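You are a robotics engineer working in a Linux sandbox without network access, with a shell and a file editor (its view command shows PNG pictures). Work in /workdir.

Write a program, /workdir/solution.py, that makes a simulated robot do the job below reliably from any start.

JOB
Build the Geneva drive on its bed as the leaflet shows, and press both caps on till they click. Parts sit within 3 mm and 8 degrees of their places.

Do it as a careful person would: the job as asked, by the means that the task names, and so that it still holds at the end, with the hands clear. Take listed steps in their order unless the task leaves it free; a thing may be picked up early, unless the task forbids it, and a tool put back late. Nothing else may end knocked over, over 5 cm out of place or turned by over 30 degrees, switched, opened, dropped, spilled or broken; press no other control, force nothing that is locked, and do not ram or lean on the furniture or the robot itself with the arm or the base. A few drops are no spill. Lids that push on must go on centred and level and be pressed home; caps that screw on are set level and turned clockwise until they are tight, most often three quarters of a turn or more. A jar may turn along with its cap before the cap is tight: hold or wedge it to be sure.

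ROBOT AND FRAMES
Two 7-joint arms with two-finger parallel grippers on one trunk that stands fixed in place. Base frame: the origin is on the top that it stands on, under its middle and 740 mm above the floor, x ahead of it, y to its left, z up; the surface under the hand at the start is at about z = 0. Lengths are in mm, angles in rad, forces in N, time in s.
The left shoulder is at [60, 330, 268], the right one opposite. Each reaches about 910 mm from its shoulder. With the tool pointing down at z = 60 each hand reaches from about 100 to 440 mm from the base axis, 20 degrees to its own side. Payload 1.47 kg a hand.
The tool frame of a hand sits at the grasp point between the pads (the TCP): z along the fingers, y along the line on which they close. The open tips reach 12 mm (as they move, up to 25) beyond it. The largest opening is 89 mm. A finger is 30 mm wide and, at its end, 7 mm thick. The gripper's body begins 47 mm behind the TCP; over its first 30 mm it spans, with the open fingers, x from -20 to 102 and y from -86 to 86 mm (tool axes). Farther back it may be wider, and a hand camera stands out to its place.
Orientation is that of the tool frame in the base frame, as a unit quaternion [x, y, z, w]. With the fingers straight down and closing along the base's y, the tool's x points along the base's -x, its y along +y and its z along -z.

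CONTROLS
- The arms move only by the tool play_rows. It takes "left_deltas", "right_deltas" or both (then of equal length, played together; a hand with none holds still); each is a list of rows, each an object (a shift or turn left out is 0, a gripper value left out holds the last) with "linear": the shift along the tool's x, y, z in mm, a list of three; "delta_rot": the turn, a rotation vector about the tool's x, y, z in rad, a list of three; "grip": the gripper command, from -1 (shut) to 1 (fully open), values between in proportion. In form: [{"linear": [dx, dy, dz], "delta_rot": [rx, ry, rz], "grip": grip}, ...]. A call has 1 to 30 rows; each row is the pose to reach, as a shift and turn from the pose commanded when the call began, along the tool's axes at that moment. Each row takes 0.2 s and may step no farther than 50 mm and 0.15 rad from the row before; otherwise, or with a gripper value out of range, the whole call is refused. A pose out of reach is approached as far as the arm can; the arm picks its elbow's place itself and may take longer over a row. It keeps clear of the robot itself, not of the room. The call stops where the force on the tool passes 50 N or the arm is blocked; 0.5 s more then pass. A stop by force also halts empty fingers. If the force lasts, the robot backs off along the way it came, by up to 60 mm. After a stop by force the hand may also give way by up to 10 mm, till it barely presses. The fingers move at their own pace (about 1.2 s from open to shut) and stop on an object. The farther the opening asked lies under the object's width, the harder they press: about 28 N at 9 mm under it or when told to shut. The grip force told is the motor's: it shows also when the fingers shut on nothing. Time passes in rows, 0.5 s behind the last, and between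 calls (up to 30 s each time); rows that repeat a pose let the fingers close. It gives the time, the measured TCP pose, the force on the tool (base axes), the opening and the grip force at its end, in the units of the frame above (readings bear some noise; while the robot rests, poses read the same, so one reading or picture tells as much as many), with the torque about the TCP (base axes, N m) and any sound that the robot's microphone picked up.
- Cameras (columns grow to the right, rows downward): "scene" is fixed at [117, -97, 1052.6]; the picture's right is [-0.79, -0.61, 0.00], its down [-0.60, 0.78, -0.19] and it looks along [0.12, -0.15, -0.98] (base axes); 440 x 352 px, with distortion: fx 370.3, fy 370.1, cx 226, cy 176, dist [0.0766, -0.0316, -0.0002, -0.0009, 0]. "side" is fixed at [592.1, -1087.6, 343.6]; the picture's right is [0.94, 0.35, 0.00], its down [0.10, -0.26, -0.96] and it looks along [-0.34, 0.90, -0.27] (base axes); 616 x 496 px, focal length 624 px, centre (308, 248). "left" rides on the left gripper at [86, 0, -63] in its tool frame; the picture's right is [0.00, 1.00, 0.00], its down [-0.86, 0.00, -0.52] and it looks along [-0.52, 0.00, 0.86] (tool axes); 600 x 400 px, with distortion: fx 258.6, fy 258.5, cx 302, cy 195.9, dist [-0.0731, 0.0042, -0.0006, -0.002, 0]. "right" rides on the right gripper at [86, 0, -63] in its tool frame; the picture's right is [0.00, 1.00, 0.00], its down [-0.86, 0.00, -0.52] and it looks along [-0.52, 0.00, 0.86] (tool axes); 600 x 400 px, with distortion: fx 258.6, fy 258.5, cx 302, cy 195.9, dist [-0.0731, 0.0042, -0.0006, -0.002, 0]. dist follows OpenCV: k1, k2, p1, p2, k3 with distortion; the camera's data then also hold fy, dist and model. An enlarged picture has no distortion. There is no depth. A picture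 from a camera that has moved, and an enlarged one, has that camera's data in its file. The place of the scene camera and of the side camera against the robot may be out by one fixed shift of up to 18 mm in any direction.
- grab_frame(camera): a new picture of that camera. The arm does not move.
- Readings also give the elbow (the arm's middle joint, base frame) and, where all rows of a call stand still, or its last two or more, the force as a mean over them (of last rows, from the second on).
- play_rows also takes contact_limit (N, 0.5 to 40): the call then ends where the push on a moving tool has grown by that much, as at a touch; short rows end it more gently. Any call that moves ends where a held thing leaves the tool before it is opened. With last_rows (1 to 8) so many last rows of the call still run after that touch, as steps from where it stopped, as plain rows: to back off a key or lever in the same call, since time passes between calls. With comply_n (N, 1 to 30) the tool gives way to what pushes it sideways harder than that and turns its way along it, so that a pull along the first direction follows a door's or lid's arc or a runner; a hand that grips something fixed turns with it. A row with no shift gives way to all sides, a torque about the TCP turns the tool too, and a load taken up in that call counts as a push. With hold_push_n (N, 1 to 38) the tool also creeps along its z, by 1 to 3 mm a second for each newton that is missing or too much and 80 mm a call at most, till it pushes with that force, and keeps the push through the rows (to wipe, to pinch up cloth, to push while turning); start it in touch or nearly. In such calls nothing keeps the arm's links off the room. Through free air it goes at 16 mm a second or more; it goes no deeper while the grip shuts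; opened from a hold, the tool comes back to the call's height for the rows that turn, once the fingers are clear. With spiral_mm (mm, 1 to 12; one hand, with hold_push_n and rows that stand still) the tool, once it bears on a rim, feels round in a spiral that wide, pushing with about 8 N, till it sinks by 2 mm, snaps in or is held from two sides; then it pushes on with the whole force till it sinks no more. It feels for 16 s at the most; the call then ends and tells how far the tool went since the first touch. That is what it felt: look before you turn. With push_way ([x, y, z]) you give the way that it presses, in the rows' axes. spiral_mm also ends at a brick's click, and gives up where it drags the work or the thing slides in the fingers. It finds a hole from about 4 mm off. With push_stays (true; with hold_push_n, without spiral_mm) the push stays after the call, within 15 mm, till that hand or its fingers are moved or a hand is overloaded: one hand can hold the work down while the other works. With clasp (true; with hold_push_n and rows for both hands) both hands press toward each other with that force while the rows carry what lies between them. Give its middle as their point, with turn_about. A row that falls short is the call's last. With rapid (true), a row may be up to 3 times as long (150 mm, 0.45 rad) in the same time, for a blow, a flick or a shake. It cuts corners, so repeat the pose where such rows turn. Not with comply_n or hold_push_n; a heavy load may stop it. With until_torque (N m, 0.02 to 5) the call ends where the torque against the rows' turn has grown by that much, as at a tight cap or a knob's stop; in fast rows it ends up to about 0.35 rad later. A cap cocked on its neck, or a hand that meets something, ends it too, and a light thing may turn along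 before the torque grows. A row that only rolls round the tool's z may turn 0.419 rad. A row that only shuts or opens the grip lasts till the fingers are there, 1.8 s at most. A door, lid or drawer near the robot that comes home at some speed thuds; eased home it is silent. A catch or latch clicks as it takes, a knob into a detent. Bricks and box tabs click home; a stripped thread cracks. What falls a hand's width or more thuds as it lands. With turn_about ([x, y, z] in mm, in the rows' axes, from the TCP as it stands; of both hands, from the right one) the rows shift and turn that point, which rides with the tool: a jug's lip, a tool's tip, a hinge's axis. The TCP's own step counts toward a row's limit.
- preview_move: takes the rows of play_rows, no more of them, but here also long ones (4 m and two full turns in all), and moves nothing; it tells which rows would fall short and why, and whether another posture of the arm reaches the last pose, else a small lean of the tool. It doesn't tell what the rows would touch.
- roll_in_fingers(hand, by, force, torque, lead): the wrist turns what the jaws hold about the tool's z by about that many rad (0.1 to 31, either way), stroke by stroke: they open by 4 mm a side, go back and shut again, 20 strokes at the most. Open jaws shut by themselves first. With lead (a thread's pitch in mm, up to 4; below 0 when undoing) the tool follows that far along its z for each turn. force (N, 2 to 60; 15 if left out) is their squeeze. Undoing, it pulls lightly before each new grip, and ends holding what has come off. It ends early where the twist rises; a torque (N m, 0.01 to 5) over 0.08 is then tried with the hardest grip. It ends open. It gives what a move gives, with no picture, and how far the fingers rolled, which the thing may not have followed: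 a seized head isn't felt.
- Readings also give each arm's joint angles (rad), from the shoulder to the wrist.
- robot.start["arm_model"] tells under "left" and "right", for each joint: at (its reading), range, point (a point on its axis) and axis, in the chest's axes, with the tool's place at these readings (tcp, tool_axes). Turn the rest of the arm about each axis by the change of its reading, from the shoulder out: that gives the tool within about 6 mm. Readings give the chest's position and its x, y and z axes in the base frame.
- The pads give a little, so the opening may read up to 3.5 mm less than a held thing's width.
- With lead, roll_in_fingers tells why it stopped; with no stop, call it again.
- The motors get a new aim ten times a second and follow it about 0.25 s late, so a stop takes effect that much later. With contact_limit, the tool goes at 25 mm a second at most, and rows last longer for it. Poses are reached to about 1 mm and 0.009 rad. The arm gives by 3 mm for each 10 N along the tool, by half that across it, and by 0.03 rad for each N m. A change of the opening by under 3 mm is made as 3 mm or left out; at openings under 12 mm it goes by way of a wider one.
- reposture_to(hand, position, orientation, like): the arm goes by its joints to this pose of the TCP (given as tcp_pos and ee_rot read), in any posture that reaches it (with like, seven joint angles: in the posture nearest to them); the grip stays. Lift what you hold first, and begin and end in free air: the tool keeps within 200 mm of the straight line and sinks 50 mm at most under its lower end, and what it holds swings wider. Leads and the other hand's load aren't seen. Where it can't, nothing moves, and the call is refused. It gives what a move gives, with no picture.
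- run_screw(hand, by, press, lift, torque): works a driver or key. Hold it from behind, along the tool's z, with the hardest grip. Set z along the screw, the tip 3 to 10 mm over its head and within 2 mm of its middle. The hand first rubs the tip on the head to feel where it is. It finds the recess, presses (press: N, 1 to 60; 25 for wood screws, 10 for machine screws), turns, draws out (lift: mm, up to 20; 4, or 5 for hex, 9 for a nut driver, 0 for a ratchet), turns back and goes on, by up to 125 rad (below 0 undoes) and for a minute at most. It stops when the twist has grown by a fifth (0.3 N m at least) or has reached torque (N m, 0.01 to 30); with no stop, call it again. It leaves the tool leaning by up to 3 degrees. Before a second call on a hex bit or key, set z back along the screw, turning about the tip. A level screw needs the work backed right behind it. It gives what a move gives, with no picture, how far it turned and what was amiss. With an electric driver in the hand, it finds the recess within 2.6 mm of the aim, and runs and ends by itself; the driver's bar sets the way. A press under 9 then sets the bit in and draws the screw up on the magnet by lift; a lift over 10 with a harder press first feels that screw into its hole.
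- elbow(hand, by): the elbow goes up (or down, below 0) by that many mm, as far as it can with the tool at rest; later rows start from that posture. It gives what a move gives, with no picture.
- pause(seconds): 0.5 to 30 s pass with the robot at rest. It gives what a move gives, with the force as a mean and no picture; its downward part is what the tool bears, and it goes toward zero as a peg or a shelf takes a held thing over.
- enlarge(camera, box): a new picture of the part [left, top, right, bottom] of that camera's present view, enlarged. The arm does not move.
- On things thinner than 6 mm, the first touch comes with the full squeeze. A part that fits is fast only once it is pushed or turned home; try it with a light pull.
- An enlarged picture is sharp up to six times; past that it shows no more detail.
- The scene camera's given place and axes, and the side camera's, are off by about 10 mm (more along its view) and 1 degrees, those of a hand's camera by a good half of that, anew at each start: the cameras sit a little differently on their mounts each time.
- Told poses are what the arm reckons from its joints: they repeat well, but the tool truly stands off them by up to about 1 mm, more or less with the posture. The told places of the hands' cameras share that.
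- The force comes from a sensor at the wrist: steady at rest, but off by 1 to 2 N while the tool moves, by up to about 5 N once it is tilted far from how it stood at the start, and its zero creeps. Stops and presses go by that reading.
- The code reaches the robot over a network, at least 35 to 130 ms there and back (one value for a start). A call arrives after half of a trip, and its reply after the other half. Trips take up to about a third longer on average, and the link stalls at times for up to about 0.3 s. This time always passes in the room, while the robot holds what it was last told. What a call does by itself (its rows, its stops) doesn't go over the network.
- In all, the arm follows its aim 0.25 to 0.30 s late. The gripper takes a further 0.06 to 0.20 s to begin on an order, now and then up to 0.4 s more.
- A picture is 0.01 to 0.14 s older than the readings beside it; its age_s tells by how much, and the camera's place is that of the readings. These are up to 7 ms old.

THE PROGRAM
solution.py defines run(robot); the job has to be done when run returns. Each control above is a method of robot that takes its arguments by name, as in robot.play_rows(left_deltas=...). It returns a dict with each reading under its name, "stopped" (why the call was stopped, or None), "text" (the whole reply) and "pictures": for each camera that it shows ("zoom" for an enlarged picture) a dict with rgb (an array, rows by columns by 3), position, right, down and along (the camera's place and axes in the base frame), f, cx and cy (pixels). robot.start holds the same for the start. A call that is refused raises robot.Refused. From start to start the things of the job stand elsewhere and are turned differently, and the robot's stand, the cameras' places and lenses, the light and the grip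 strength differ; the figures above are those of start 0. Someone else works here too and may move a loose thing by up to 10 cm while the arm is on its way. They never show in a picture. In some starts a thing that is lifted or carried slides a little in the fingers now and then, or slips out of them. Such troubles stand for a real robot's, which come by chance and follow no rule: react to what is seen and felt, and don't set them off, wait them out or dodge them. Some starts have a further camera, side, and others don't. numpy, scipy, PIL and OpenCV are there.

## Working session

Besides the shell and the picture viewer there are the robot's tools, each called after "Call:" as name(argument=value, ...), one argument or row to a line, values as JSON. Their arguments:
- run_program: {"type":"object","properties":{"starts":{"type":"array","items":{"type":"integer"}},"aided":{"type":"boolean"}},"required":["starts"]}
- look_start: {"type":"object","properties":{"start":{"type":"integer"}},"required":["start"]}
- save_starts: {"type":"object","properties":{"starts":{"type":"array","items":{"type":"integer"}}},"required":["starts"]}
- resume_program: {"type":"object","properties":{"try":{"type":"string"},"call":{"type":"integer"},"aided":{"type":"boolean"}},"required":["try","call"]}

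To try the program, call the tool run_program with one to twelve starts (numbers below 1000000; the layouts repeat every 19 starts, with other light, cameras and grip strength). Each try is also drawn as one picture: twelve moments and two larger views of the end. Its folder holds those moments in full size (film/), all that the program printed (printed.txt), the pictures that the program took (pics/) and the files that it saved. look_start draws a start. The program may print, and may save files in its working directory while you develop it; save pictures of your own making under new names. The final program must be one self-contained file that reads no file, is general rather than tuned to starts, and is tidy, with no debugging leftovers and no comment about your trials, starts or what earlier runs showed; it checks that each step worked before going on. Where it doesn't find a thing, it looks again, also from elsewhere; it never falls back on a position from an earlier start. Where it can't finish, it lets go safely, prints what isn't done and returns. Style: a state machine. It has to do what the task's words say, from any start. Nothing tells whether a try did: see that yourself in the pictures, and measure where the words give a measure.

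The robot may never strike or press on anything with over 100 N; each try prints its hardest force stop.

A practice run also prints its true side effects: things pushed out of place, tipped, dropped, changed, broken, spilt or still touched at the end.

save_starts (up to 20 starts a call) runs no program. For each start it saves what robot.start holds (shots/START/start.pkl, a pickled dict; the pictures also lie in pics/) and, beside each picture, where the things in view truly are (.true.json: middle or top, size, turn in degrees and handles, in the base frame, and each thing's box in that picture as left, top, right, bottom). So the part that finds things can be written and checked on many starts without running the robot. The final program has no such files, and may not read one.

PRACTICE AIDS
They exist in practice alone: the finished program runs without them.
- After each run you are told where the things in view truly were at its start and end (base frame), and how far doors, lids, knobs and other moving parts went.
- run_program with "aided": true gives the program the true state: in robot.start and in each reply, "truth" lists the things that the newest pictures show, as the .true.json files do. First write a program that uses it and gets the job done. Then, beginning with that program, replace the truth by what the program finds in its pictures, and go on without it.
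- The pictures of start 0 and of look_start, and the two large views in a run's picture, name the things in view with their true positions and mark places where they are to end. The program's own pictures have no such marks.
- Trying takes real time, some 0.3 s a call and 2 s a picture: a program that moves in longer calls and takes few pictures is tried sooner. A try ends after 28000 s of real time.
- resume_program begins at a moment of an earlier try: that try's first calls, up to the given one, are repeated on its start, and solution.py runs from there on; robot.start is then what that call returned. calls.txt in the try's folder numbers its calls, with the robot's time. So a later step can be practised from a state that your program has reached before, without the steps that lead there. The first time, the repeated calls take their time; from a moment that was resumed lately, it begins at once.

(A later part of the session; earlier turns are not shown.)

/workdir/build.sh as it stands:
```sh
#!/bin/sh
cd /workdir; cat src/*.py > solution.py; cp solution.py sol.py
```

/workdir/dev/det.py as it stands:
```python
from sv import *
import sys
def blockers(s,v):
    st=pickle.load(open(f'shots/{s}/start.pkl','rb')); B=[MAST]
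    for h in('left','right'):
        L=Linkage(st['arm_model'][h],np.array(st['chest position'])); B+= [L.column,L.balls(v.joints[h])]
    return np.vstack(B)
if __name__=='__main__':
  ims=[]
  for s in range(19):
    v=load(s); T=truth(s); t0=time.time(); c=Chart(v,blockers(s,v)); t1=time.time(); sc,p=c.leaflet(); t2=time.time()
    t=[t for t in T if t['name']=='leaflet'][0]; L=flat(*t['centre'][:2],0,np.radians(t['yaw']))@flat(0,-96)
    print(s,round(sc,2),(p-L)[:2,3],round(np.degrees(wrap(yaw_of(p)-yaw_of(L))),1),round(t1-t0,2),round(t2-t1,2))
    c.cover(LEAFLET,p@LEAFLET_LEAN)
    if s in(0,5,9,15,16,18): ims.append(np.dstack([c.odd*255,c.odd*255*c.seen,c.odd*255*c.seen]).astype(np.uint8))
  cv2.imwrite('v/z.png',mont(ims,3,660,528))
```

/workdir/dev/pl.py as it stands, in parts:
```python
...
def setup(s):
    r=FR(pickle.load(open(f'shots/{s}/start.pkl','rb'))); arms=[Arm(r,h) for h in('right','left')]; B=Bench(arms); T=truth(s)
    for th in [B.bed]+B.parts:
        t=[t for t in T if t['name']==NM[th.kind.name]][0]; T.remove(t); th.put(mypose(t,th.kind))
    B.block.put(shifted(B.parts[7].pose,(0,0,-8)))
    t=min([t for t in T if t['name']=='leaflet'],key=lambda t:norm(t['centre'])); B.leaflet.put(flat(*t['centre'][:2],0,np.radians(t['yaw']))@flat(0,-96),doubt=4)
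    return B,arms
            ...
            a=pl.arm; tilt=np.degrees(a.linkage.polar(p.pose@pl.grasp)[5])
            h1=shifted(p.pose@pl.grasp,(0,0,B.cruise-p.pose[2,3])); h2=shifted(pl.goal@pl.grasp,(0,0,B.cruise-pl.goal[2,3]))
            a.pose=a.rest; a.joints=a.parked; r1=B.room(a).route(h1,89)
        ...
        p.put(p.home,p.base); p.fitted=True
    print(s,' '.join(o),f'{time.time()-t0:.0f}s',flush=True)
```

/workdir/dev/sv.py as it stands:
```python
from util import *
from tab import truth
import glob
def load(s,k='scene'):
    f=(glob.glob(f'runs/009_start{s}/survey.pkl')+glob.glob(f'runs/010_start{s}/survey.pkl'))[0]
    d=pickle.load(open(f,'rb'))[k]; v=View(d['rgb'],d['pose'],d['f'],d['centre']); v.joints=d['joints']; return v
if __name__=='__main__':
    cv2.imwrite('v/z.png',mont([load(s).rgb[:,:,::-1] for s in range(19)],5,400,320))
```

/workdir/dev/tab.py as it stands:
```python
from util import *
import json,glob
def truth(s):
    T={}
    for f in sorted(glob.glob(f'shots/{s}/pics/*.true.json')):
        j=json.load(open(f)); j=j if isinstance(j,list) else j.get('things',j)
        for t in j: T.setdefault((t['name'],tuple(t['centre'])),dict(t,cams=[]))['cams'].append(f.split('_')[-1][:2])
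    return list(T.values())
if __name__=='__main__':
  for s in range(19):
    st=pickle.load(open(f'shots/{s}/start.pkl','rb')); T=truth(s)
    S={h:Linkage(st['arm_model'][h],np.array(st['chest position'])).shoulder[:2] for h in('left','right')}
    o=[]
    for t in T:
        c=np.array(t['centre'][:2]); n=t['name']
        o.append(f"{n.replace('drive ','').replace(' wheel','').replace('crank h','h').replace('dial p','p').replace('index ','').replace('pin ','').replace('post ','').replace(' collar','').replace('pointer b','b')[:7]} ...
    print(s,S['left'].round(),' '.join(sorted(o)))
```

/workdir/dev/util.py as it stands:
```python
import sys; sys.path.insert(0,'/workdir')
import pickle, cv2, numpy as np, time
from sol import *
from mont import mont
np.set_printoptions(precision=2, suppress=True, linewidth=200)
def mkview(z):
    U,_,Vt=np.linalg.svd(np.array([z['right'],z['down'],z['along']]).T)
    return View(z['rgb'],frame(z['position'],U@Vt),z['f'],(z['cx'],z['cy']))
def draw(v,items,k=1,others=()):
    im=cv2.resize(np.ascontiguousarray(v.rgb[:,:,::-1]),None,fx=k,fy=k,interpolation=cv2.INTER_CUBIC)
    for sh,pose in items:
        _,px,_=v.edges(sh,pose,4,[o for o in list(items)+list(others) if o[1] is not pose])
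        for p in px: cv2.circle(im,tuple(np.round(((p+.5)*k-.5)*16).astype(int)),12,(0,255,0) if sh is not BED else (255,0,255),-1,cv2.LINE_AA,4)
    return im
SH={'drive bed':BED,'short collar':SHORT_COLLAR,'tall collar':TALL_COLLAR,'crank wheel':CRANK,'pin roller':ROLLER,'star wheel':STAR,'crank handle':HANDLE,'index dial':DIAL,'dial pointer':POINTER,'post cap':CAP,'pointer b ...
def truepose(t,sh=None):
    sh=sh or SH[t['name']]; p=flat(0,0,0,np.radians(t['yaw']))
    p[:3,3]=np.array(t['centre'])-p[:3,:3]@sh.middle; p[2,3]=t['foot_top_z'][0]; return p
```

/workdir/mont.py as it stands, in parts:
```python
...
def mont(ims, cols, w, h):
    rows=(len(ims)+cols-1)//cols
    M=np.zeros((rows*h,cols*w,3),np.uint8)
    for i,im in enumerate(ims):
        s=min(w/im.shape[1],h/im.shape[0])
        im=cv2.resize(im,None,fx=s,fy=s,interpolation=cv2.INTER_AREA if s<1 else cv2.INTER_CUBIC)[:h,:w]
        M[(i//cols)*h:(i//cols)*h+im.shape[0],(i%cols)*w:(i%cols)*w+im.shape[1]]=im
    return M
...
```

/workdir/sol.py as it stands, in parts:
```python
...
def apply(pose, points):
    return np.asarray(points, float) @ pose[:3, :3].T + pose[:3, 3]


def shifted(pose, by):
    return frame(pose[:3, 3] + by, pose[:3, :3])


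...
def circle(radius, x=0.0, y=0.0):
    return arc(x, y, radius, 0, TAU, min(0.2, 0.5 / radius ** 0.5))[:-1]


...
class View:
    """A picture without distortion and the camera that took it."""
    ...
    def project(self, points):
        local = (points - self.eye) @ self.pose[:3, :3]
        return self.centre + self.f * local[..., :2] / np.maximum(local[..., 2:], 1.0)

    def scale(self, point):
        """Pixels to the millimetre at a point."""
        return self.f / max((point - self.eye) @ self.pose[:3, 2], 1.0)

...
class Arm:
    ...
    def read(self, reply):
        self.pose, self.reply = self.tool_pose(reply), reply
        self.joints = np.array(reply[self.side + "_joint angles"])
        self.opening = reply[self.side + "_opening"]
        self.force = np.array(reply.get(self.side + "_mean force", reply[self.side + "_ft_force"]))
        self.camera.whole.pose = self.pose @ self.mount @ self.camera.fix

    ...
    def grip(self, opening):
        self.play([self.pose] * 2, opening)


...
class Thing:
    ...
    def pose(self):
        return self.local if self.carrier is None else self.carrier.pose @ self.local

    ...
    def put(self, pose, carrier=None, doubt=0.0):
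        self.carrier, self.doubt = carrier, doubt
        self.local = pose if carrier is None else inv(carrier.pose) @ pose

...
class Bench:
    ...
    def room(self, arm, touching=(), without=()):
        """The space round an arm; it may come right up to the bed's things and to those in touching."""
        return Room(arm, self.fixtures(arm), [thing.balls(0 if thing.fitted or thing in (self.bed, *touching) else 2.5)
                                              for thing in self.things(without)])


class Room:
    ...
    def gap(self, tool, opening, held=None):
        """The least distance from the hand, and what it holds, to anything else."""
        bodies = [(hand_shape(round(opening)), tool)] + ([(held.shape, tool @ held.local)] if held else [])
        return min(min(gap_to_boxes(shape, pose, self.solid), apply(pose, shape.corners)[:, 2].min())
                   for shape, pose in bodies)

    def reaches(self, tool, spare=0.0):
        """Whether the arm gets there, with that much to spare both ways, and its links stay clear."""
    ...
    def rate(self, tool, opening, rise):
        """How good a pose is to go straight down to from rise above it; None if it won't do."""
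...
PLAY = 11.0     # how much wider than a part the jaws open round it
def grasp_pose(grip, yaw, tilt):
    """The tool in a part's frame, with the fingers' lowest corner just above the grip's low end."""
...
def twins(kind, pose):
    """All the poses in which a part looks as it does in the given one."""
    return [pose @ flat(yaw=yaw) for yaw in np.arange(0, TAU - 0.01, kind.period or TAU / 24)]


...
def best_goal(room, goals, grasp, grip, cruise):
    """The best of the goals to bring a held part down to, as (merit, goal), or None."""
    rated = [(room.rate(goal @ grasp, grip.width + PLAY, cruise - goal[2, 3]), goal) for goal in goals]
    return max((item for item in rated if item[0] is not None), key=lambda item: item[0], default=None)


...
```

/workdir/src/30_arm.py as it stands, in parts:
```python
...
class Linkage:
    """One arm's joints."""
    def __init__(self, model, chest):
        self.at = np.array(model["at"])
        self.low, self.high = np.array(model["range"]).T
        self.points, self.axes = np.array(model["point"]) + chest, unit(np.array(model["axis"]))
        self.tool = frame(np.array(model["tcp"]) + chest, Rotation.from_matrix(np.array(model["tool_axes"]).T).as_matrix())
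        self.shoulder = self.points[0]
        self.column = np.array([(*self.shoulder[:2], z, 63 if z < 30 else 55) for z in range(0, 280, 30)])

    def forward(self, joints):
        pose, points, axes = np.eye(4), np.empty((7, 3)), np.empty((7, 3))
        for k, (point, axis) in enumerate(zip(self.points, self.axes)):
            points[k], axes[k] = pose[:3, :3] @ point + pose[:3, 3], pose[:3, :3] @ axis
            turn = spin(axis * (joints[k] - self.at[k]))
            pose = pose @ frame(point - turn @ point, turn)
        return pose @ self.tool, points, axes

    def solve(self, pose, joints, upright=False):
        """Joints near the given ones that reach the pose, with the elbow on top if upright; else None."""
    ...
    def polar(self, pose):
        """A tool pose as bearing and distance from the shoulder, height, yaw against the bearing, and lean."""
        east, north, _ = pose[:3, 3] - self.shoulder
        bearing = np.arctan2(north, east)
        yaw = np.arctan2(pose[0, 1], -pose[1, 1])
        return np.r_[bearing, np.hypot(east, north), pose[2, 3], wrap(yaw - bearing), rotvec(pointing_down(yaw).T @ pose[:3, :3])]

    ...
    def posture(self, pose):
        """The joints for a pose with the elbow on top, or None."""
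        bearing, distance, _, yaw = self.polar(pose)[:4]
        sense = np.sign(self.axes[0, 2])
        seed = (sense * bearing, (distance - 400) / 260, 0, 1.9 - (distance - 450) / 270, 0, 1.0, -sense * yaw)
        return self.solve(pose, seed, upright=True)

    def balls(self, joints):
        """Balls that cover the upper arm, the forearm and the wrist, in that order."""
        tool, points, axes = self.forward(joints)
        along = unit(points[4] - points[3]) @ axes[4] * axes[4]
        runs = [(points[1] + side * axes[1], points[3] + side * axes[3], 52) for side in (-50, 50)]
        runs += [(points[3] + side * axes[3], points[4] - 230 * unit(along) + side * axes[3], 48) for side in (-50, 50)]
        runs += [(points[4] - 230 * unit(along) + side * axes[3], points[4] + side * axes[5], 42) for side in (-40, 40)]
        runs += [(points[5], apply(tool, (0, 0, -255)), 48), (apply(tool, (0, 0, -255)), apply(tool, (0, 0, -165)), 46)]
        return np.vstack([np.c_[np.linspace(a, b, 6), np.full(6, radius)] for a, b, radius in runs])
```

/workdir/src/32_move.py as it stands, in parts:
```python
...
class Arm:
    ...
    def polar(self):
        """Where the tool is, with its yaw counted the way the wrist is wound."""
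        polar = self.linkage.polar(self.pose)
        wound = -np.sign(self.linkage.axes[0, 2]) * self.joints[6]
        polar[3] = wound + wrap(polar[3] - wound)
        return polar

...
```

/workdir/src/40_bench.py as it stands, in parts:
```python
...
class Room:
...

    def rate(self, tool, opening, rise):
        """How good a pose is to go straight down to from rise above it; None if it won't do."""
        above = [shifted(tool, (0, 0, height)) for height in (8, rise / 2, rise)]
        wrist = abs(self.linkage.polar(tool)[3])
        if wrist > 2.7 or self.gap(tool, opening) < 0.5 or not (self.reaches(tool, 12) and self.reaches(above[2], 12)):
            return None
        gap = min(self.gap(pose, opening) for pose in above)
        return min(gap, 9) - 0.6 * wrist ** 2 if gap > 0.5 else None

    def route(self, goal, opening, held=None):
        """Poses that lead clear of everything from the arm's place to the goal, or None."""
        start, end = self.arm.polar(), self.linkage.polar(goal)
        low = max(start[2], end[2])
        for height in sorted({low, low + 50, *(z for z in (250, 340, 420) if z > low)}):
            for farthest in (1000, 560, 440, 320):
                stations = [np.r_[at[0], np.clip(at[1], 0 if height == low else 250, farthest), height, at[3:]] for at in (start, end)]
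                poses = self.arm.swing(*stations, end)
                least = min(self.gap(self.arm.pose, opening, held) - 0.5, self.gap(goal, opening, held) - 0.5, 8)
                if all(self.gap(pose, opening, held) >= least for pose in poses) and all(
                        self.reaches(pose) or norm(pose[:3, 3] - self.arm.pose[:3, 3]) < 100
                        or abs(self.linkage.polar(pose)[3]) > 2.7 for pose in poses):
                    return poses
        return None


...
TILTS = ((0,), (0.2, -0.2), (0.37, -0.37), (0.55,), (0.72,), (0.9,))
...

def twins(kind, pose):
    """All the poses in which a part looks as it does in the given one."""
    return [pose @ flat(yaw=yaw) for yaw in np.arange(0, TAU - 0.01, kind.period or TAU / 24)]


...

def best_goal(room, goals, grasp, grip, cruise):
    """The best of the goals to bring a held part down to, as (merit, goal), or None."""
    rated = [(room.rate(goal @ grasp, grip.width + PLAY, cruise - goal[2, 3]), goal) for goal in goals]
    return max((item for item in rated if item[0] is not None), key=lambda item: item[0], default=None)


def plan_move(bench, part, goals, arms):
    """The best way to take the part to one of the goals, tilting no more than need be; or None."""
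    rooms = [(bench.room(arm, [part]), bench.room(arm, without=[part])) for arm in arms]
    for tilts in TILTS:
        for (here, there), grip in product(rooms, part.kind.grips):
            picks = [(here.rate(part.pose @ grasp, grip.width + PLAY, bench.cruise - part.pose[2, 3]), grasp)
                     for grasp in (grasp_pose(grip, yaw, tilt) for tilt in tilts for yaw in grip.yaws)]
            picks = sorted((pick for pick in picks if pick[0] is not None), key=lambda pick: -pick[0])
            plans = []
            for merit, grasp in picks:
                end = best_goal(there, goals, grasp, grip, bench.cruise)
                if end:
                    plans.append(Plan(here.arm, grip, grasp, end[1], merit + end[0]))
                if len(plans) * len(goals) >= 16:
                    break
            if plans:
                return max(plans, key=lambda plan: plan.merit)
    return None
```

```bash
cd /workdir; python3 - <<'E'
s=open('src/30_arm.py').read()
old=s[s.index("    def balls(self, joints):"):]
new='''    def balls(self, joints):
        """Balls that cover the links from the shoulder to the wrist."""
        tool, points, axes = self.forward(joints)
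        shoulder, elbow, wrist = points[1], points[3], points[5]
        upper = axes[2] * np.sign((elbow - shoulder) @ axes[2])
        fore = axes[4] * np.sign((wrist - elbow) @ axes[4])
        left, right = axes[1], -axes[3] * np.sign(self.axes[1] @ self.axes[3])
        runs = [(shoulder + 65 * left, shoulder + 90 * upper + 55 * left, 56), (shoulder + 90 * upper + 40 * left, shoulder + 190 * upper, 54),
                (shoulder + 190 * upper, elbow, 52), (elbow + 55 * right, wrist - 260 * fore + 40 * right, 48),
                (wrist - 260 * fore + 25 * right, wrist - 150 * fore, 48), (wrist - 150 * fore, wrist + 50 * axes[5], 44),
                (wrist, apply(tool, (0, 0, -265)), 46), (apply(tool, (0, 0, -275)), apply(tool, (0, 0, -165)), 44)]
        return np.vstack([np.c_[np.linspace(a, b, 4), np.full(4, radius)] for a, b, radius in runs])
'''
s=s.replace(old,new)
open('src/30_arm.py','w').write(s)
E
./build.sh; cat > dev/g5.py <<'E'
from det import *
ims=[]
def balls(im,v,B,col):
    for b in B:
        if (b[:3]-v.eye)@v.pose[:3,2]>100: cv2.circle(im,tuple(v.project(b[:3]).astype(int)),int(b[3]*v.scale(b[:3])),col,1,cv2.LINE_AA)
for s,cam in((7,'scene'),(2,'scene'),(7,'side'),(16,'side'),(10,'side'),(3,'side'),(7,'sc'),(2,'sc')):
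    st=pickle.load(open(f'shots/{s}/start.pkl','rb'))
    if cam=='scene': v=load(s)
    else: v=mkview(st['pictures']['side' if cam=='side' else 'scene']); v.joints={h:np.array(st[h+'_joint angles']) for h in('left','right')}
    k=2 if cam!='scene' else 1
    v=View(cv2.resize(v.rgb,None,fx=k,fy=k),v.pose,v.f*k,v.centre*k); v.joints=load(s).joints if cam=='scene' else {h:np.array(st[h+'_joint angles']) for h in('left','right')}
    im=np.ascontiguousarray(v.rgb[:,:,::-1]); balls(im,v,blockers(s,v),(255,0,0)); ims.append(im)
L=Linkage(st['arm_model']['right'],np.array(st['chest position'])); print(L.forward([0,0,0,1.6,0,1.4,0])[1:],L.low,L.high)
cv2.imwrite('v/z.png',mont(ims,4,500,400))
E
python3 dev/g5.py
```

```text
(array([[  60.1 , -330.1 ,  267.8 ],
       [  60.1 , -330.1 ,  267.8 ],
       [  60.1 , -330.08,  560.82],
       [ 112.59, -330.1 ,  560.84],
       [ 457.21, -330.12,  628.23],
       [ 457.21, -330.12,  628.23],
       [ 546.16, -330.07,  542.94]]), array([[ 0.  ,  0.  ,  1.  ],
       [ 0.  ,  1.  ,  0.  ],
       [ 0.  , -0.  ,  1.  ],
       [ 0.  ,  1.  ,  0.  ],
       [ 1.  , -0.  , -0.03],
       [-0.  ,  1.  , -0.  ],
       [ 0.14, -0.  , -0.99]])) [-3.05 -2.02 -3.05 -0.05 -3.05 -1.66 -3.05] [3.05 2.06 3.05 3.16 3.05 3.11 3.05]
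```

View /workdir/v/z.png

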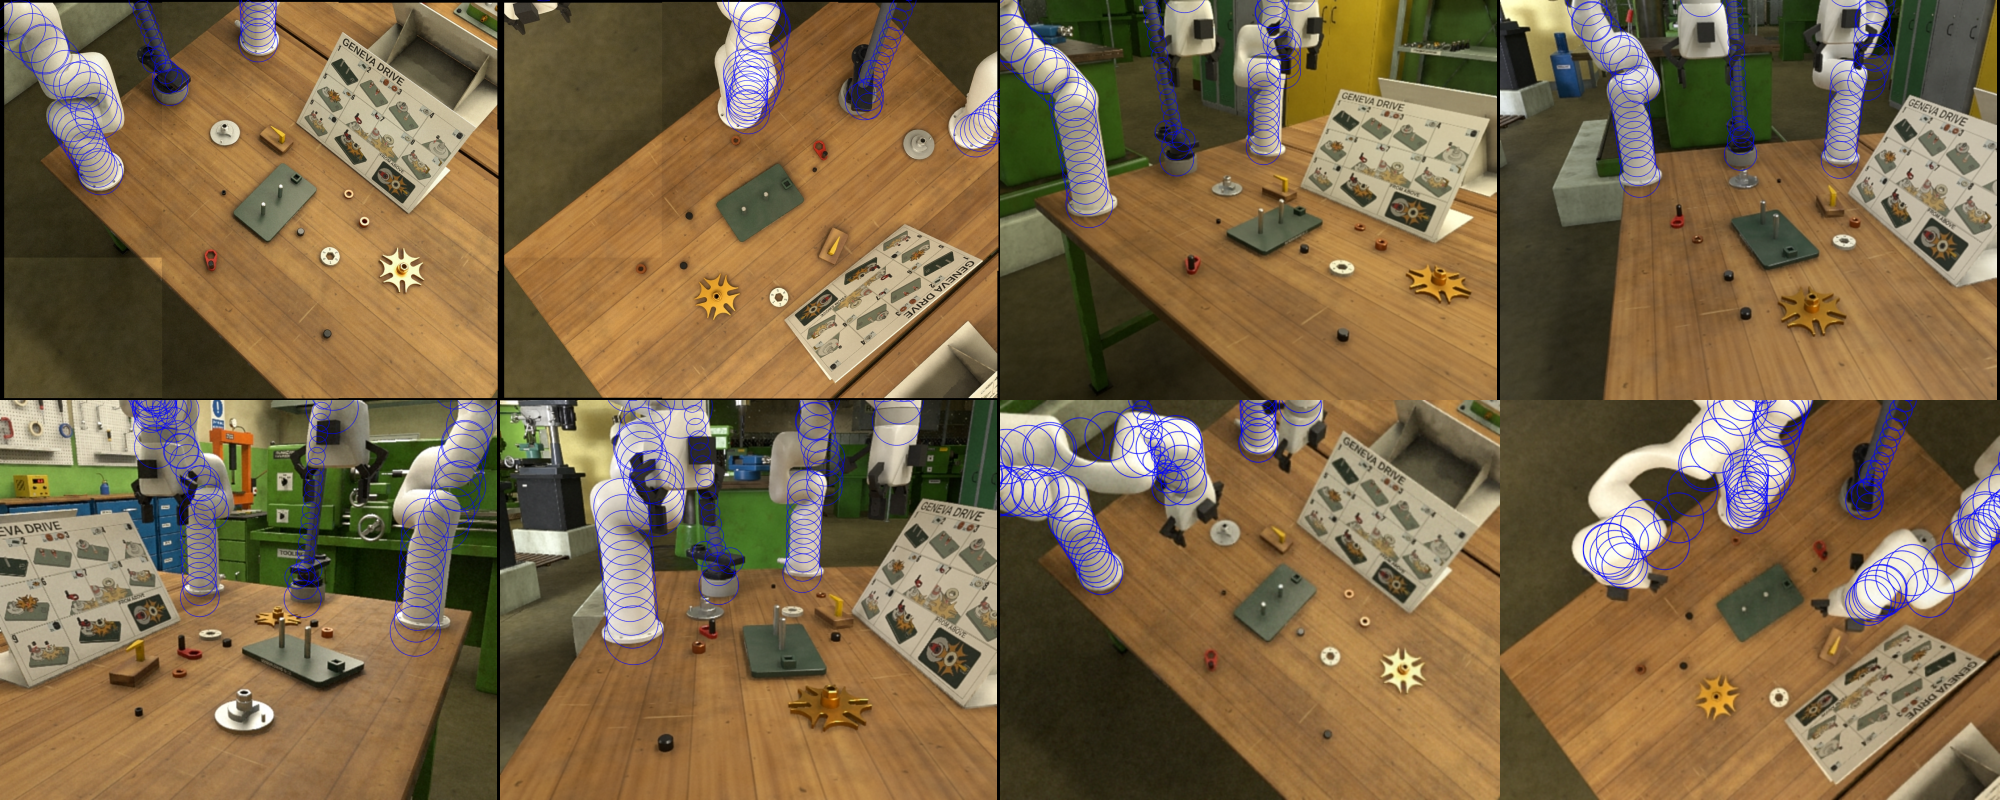

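```bash
cd /workdir; python3 - <<'E'
s=open('src/30_arm.py').read()
old=s[s.index("        upper = axes[2]"):s.index("        return np.vstack([np.c_[np.linspace(a, b, 4)")]
new='''        upper, fore, housing, bow = axes[2], axes[4], -axes[1], -axes[5]
        runs = [(shoulder + 40 * housing, shoulder + 90 * upper + 45 * housing, 56),
                (shoulder + 90 * upper + 30 * housing, shoulder + 190 * upper, 54), (shoulder + 190 * upper, elbow, 52),
                (elbow + 55 * axes[3], wrist - 260 * fore + 30 * axes[3], 48), (wrist - 260 * fore, wrist - 170 * fore, 48),
                (wrist - 170 * fore + 40 * bow, wrist - 60 * fore + 85 * bow, 38), (wrist + 70 * bow, wrist, 46),
                (wrist, apply(tool, (0, 0, -265)), 46), (apply(tool, (0, 0, -275)), apply(tool, (0, 0, -165)), 44)]
'''
s=s.replace(old,new)
open('src/30_arm.py','w').write(s)
E
./build.sh; sed -i "s/for s,cam in.*/for s,cam in((7,'sc'),(2,'sc'),(10,'side'),(3,'side'),(0,'scene'),(4,'scene')):/; s/mont(ims,4,500,400)/mont(ims,3,660,528)/; /^L=Link/d" dev/g5.py; python3 dev/g5.py
```

```text
(no output)
```

View /workdir/v/z.png

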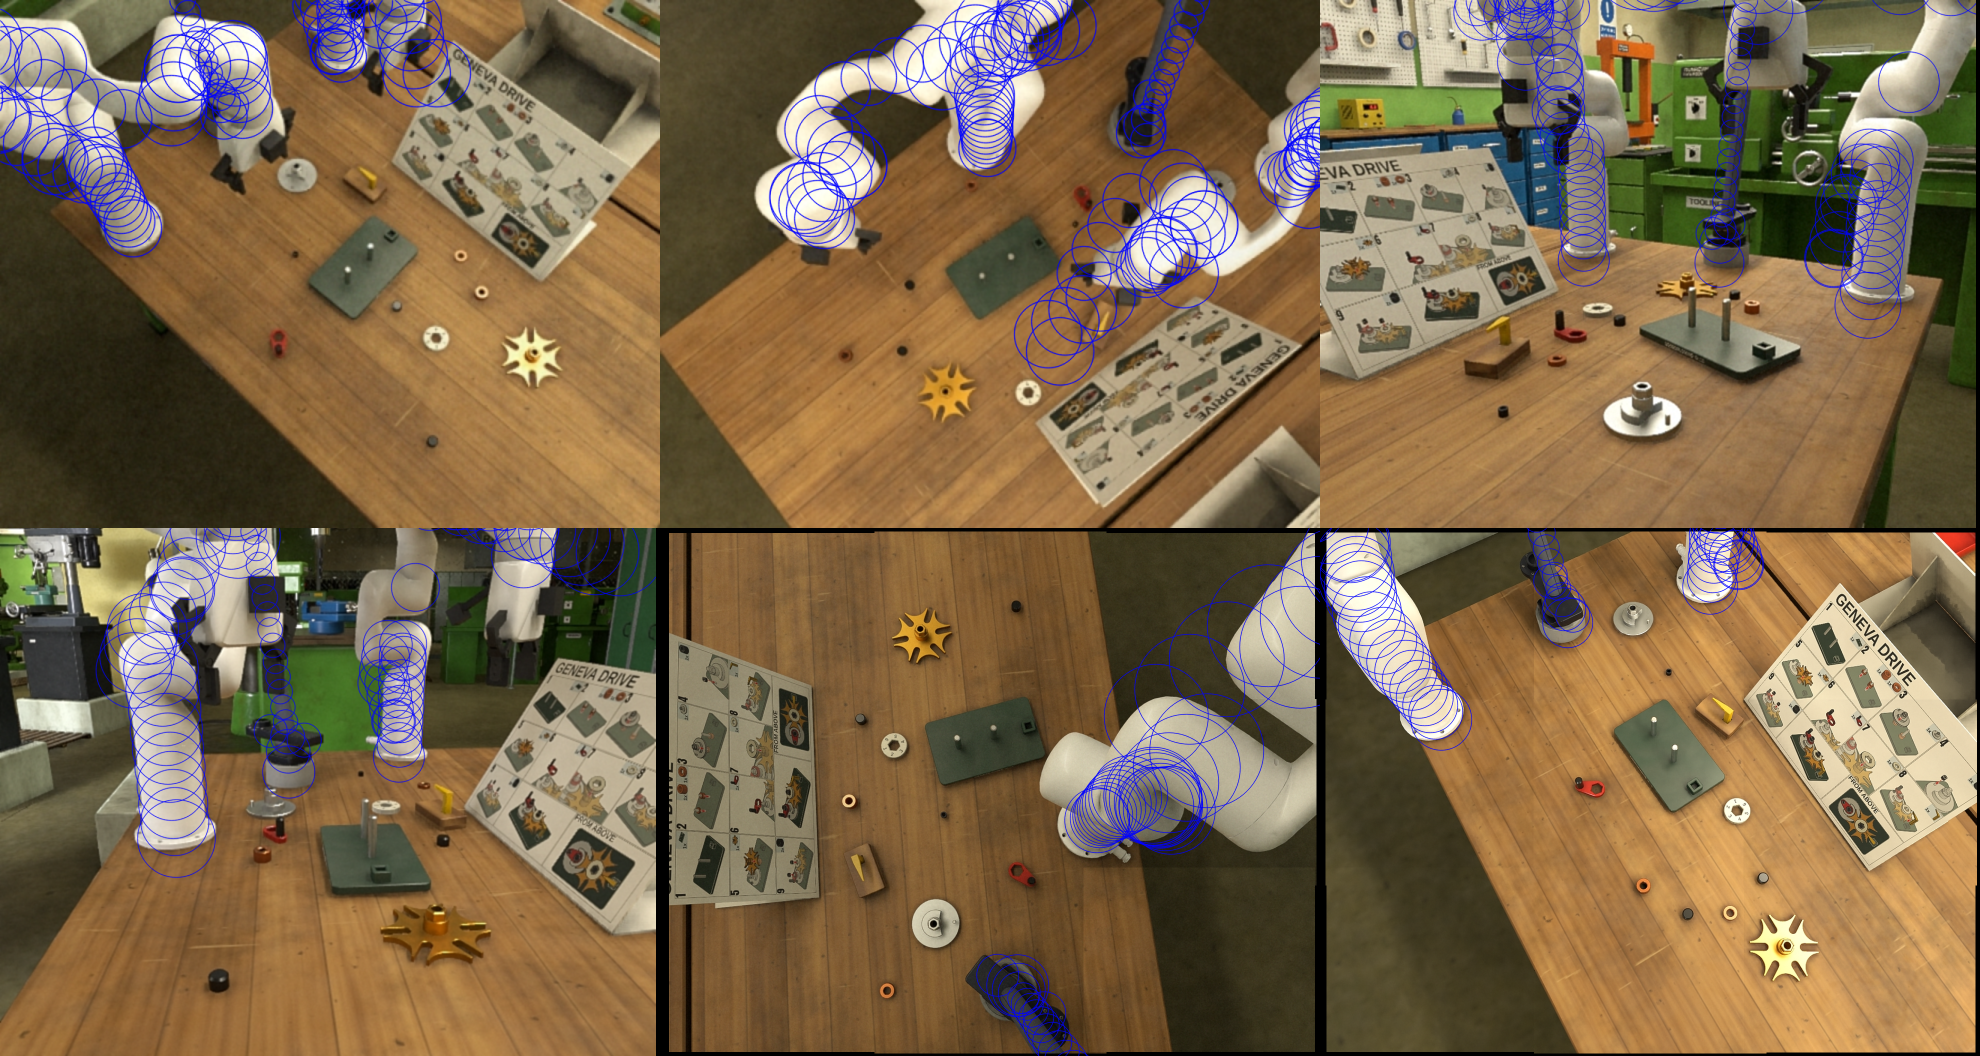

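```bash
cd /workdir; python3 - <<'E'
s=open('src/30_arm.py').read()
s=s.replace('''        upper, fore, housing, bow = axes[2], axes[4], -axes[1], -axes[5]
        runs = [(shoulder + 40 * housing, shoulder + 90 * upper + 45 * housing, 56),
                (shoulder + 90 * upper + 30 * housing, shoulder + 190 * upper, 54), (shoulder + 190 * upper, elbow, 52),
                (elbow + 55 * axes[3], wrist - 260 * fore + 30 * axes[3], 48), (wrist - 260 * fore, wrist - 170 * fore, 48),''','''        _, housing, upper, hinge, fore, across, _ = axes * self.sense[:, None]
        bow = -across
        runs = [(shoulder + 60 * housing, shoulder + 110 * upper + 60 * housing, 52),
                (shoulder + 120 * upper + 30 * housing, shoulder + 190 * upper, 52), (shoulder + 190 * upper, elbow, 52),
                (elbow - 55 * hinge, wrist - 260 * fore - 30 * hinge, 48), (wrist - 260 * fore, wrist - 170 * fore, 48),''')
s=s.replace('''        self.shoulder = self.points[0]
''','''        self.shoulder = self.points[0]
        self.sense = np.sign(self.forward(np.zeros(7))[2].sum(1))
''').replace('''        sense = np.sign(self.axes[0, 2])
        seed = (sense * bearing, (distance - 400) / 260, 0, 1.9 - (distance - 450) / 270, 0, 1.0, -sense * yaw)
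        return self.solve(pose, seed, upright=True)''','''        seed = np.array([bearing, (distance - 400) / 260, 0, 1.9 - (distance - 450) / 270, 0, 1.0, -yaw])
        return self.solve(pose, seed * self.sense, upright=True)''')
open('src/30_arm.py','w').write(s)
s=open('src/32_move.py').read()
s=s.replace("wound = -np.sign(self.linkage.axes[0, 2]) * self.joints[6]","wound = -self.linkage.sense[6] * self.joints[6]")
open('src/32_move.py','w').write(s)
E
./build.sh; echo "
for h in('left','right'):
    L=Linkage(st['arm_model'][h],np.array(st['chest position'])); print(L.sense,L.forward(np.zeros(7))[2].round(1).tolist(),L.forward(np.zeros(7))[0][:3,:3])" >> dev/g5.py; python3 dev/g5.py
```

```text
[-1.  1. -1.  1. -1.  1. -1.] [[0.0, 0.0, -1.0], [-0.0, 1.0, 0.0], [-0.0, -0.0, -1.0], [-0.0, 1.0, 0.0], [-0.0, 0.0, -1.0], [0.0, 1.0, 0.0], [-0.0, 0.0, -1.0]] [[-1. -0.  0.]
 [ 0. -1. -0.]
 [ 0. -0.  1.]]
[1. 1. 1. 1. 1. 1. 1.] [[0.0, 0.0, 1.0], [-0.0, 1.0, 0.0], [0.0, 0.0, 1.0], [-0.0, 1.0, -0.0], [0.0, 0.0, 1.0], [-0.0, 1.0, -0.0], [0.0, 0.0, 1.0]] [[-1.  0.  0.]
 [-0. -1.  0.]
 [ 0.  0.  1.]]
```

View /workdir/v/z.png

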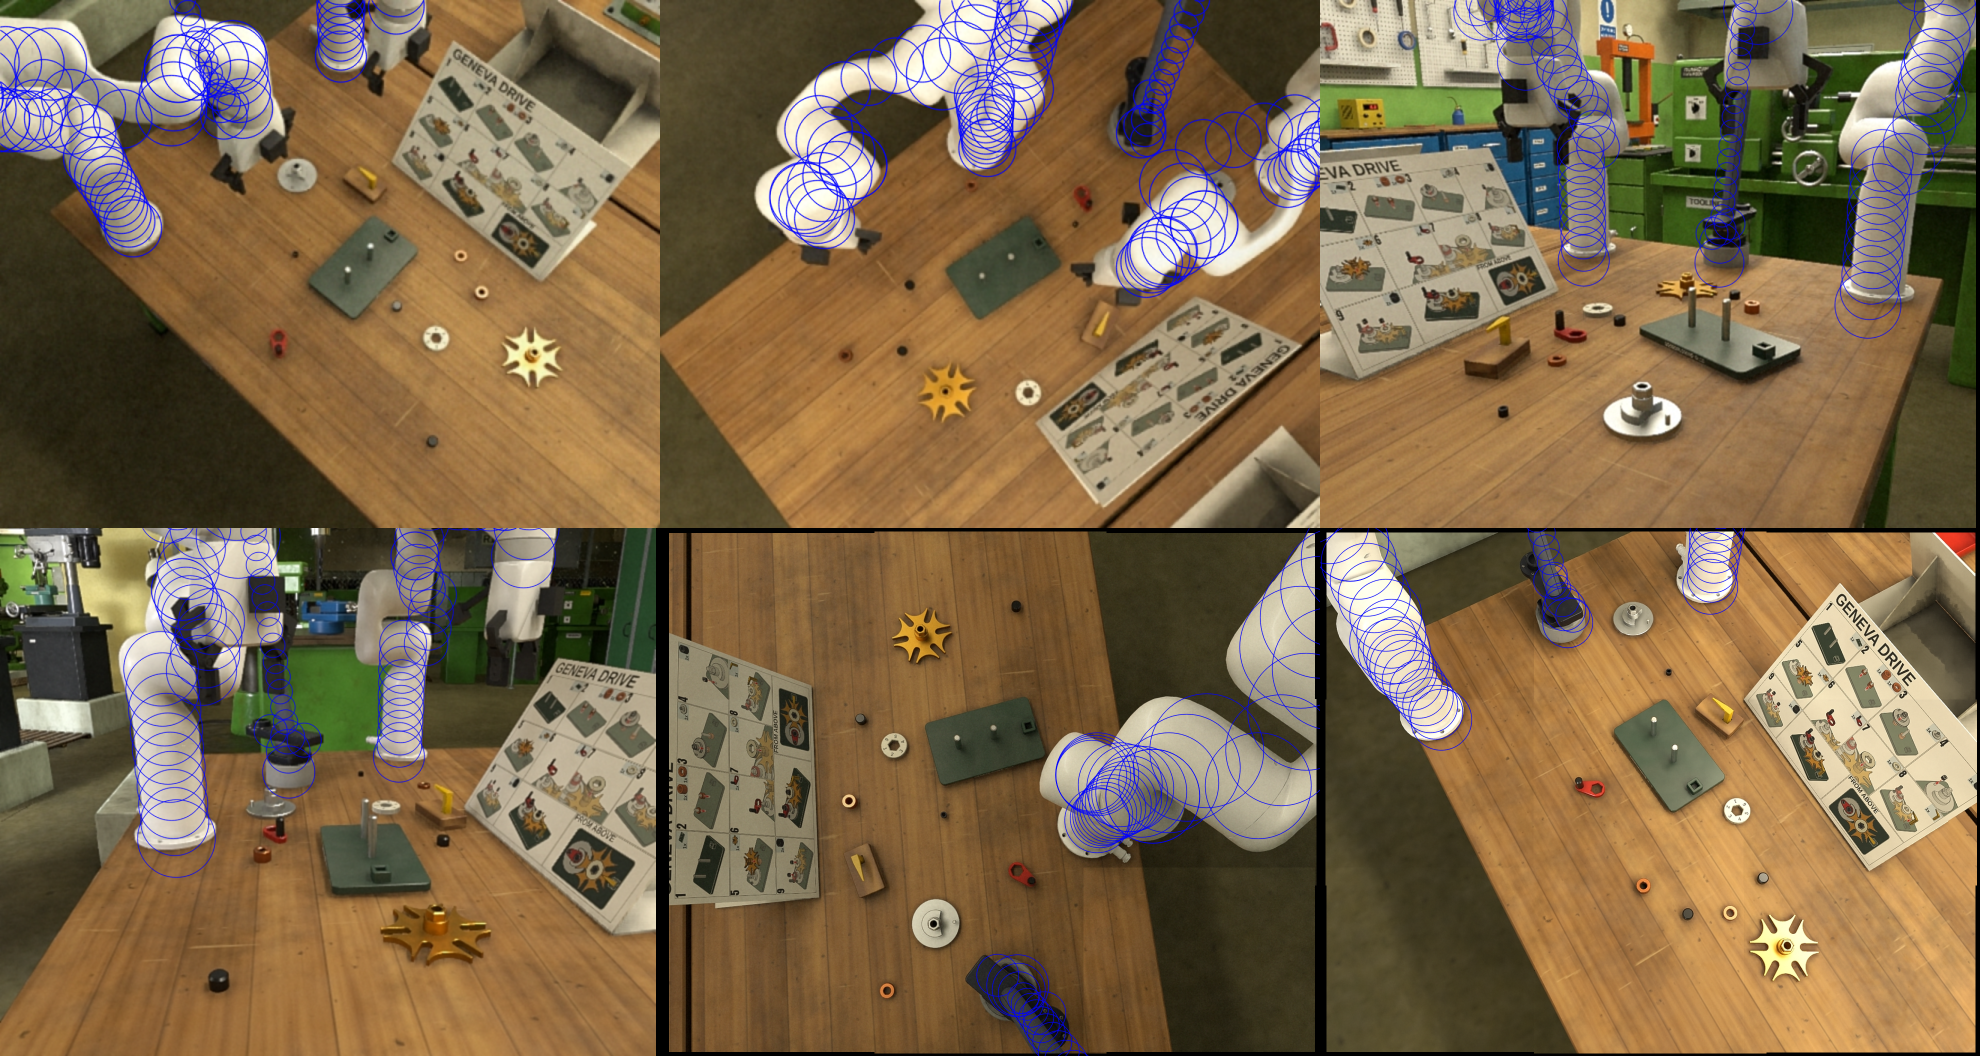

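```bash
cd /workdir; python3 - <<'E'
s=open('src/30_arm.py').read()
s=s.replace('''        _, housing, upper, hinge, fore, across, _ = axes * self.sense[:, None]
        bow = -across
        runs = [(shoulder + 60 * housing, shoulder + 110 * upper + 60 * housing, 52),
                (shoulder + 120 * upper + 30 * housing,''','''        _, housing, upper, hinge, fore, across, _ = axes * self.sense[0]    # the arms are mirror images
        bow = -across
        runs = [(shoulder + 70 * housing, shoulder + 110 * upper + 70 * housing, 52),
                (shoulder + 130 * upper + 35 * housing,''')
open('src/30_arm.py','w').write(s)
E
./build.sh; cat > dev/pl2.py <<'E'
from pl import *
for s,k in((2,0),(7,4)):
    B,arms=setup(s); p=B.parts[k]
    for q in B.parts[:k]: q.put(q.home,q.base); q.fitted=True
    g=p.kind.grips[0]
    for a in arms:
        R=B.room(a,[p]); R2=B.room(a,without=[p])
        for tilt in(-.55,-.37,.2,.37,.55,.72,.9,1.05):
            o=''
            for y in g.yaws:
                gr=grasp_pose(g,y,tilt); t=p.pose@gr; up=shifted(t,(0,0,B.cruise))
                c='w' if abs(a.linkage.polar(t)[3])>2.7 else 'g' if R.gap(t,g.width+PLAY)<.5 else 'k' if a.linkage.posture(t) is None else 'l' if not R.reaches(t) else 's' if not R.reaches(t,12) else 'u' if not R.reaches(up,12) else 'G' if R.rate(t,g.width+PLAY,B.cruise) is None else '+' if best_goal(R2,twins(p.kind,p.home),gr,g,B.cruise) else 'P'
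                o+=c
            print(s,a.side[0],f'{tilt:5}',o)
E
python3 dev/pl2.py
```

```text
2 r -0.55 gggkkkkkkkkkggggggwwwggg
2 r -0.37 ggggkkkkkkkggggggwwwwggg
2 r   0.2 gggggggggggggggggwwwwggg
2 r  0.37 gggggggggggggggggwwwwgkg
2 r  0.55 gggggggggggggggkgwwwwgkk
2 r  0.72 ggggggggggggggkkkwwwwkkk
2 r   0.9 kgggggggggggggkkkwwwwkkk
2 r  1.05 kggggggggggggkkkkwwwwkgk
2 l -0.55 gggkkkkGGGGuwwwggggggggg
2 l -0.37 ggggkkuuuuugwwwggggggggg
2 l   0.2 ggggggggggggwwwggggggggg
2 l  0.37 ggggggggggggwwwgggggggug
2 l  0.55 ggggggggggggwwwkggggggGu
2 l  0.72 ggggggggggggwwwwkkkGGGGG
2 l   0.9 GgggggggggggwwwwkkksGGGG
2 l  1.05 GgggggggggggwwwwkkkkgGgG
7 r -0.55 kkkkkkkkkkkkkkwwwkkkkkkk
7 r -0.37 kkkkkkkkkkkkkkwwwkkkkkkk
7 r   0.2 kkkkkkkkkkkkkkwwwkkkkkkk
7 r  0.37 kkkkkkkkkkkkkkwwwkkkkkkk
7 r  0.55 kkkkkkkkkkkkkkwwwkkkkkkk
7 r  0.72 kkssskkkkkkkkkwwwkkkkkkk
7 r   0.9 ksususkkkkkkkkwwwkkkkkkk
7 r  1.05 kssssskkkkkkkkwwwkkkkkkk
7 l -0.55 kkkkkkkkkkkwwwkkkkkkkkkk
7 l -0.37 kkkkkkkkkkkwwwkkkkkkkkkk
7 l   0.2 kkkkkkkkkkkwwwkkkkkkkkkk
7 l  0.37 kkkkkkkkkkkwwwkkkkkkkkkk
7 l  0.55 kkkkkkkkkkkwwwkkkkkkkkkk
7 l  0.72 llkkkkkkkkkwwwkkkkkkkkkl
7 l   0.9 llskkkkkkkkwwwkkkkkkkkls
7 l  1.05 llskkkkkkkkwwwkkkkkkkkls
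```

```bash
cd /workdir; python3 - <<'E'
s=open('src/30_arm.py').read()
old=s[s.index("        bearing, distance, _, yaw = self.polar(pose)[:4]"):s.index("        return self.solve(pose, seed * self.sense")]
s=s.replace(old,'''        east, north, _ = apply(pose, (0, 0, -270)) - self.shoulder
        bearing, distance = np.arctan2(north, east), min(np.hypot(east, north), 690)
        seed = np.array([bearing, (distance - 400) / 260, 0, 1.9 - (distance - 450) / 270, 0, 1.0, -self.polar(pose)[3]])
''')
open('src/30_arm.py','w').write(s)
s=open('src/40_bench.py').read()
old=s[s.index("    def rate(self"):s.index("    def route(")]
s=s.replace(old,'''    def rate(self, tool, opening, above):
        """How good a pose is to come down to from the one above; None if it won't do."""
        wrist = abs(self.linkage.polar(tool)[3])
        if wrist > 2.7 or self.gap(tool, opening) < 0.5 or not (self.reaches(tool, 12) and self.reaches(above, 12)):
            return None
        low = shifted(tool, (0, 0, 8))
        gap = min(self.gap(pose, opening) for pose in (low, (low + above) / 2, above))
        return min(gap, 9) - 0.6 * wrist ** 2 if gap > 0.5 else None

''')
s=s.replace('''def twins(kind''','''def drawn_back(tool, rise):
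    """A tool pose raised by rise: straight up at first, then along the fingers."""
    return shifted(tool, np.array([0, 0, 18]) + tool[:3, 2] * (rise - 18) / tool[2, 2])


def twins(kind''')
s=s.replace("grip.width + PLAY, cruise - goal[2, 3]), goal)","grip.width + PLAY, shifted(goal @ grasp, (0, 0, cruise - goal[2, 3]))), goal)")
s=s.replace("here.rate(part.pose @ grasp, grip.width + PLAY, bench.cruise - part.pose[2, 3])","here.rate(part.pose @ grasp, grip.width + PLAY, drawn_back(part.pose @ grasp, rise))")
s=s.replace("    for tilts in TILTS:\n","    cruise = bench.cruise\n    rise = cruise - part.pose[2, 3]\n    for tilts in TILTS:\n").replace("grasp, grip, bench.cruise)","grasp, grip, cruise)")
open('src/40_bench.py','w').write(s)
s=open('dev/pl.py').read()
s=s.replace("h1=shifted(p.pose@pl.grasp,(0,0,B.cruise-p.pose[2,3]))","h1=drawn_back(p.pose@pl.grasp,B.cruise-p.pose[2,3])")
s=s.replace("print(s,' '.join(o)","print(s,' '.join(x for x in o if ':r0/1' not in x or '!' in x or '^' in x)")
open('dev/pl.py','w').write(s)
s=open('dev/pl2.py').read()
s=s.replace("up=shifted(t,(0,0,B.cruise))","up=drawn_back(t,B.cruise)").replace("g.width+PLAY,B.cruise) is None","g.width+PLAY,up) is None")
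open('dev/pl2.py','w').write(s)
E
./build.sh; (python3 dev/pl.py 0 1 2 3 4 5 6 7 8 9 > /tmp/a.txt 2>&1 & python3 dev/pl.py 10 11 12 13 14 15 16 17 18 > /tmp/b.txt 2>&1; wait; cat /tmp/a.txt /tmp/b.txt); python3 dev/pl2.py | grep -v "^7 l\|^2 r"
```

```text
0 tall :r11/13 handl:l0/13 point:r-21/12 7s
1 short:r-21/14 rolle:r-21/11 8s
2 short:l41/13!1 3s
3 tall :l0/13!1 crank:l0/14 handl:l11/12k 4s
4 short:r11/16 star :r32/14 cap:l0/15 5s
5 short:l11/16 rolle:l0/14 cap:l0/14 4s
6 tall :l0/15 star :r-11/14 handl:l0/13 dial:r-11/16 point:NONE cap:l0/14 8s
7 tall :l0/14 star :r52/14 cap:r21/14 6s
8 star :r21/14 cap:l0/15 4s
9 rolle:l0/13 star :r-11/14 point:r0/7 3s
10 crank:l0/12 rolle:l11/14 point:l0/12 4s
11 tall :r11/14 star :r41/14 5s
12 short:l0/15 rolle:l11/15 cap:l11/14!1 cap:r-11/15 4s
13 crank:l21/10!1 rolle:l0/14 handl:l0/14 5s
14 crank:r-21/11!1!2 handl:r-11/11 point:r-11/13 4s
15 tall :l0/14 handl:l-11/13k cap:l11/15 cap:r11/14 4s
16 star :r11/14 4s
17 star :l32/14 5s
18  4s
2 l -0.55 gggkkkk+++++wwwggggggggg
2 l -0.37 ggggkkuGGGGgwwwggggggggg
2 l   0.2 ggggggggggggwwwggggggggg
2 l  0.37 ggggggggggggwwwgggggggGg
2 l  0.55 ggggggggggggwwwkggggggGG
2 l  0.72 ggggggggggggwwwwkkkuG+++
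2 l   0.9 +gggggggggggwwwwkkks++++
2 l  1.05 +gggggggggggwwwwkkkkgGg+
7 r -0.55 kkkkkkkkkkkkkkwwwkkkkkkk
7 r -0.37 kkkkkkkkkkkkkkwwwkkkkkkk
7 r   0.2 kkkkkkkkkkkkkkwwwkkkkkkk
7 r  0.37 kkkkkkkkkkkkkkwwwkkkkkkk
7 r  0.55 kkkkkkkkkkkkkkwwwkkkkkkk
7 r  0.72 kkssskkkkkkkkkwwwkkkkkkk
7 r   0.9 ks+++skkkkkkkkwwwkkkkkkk
7 r  1.05 ks+++skkkkkkkkwwwkkkkkkk
```

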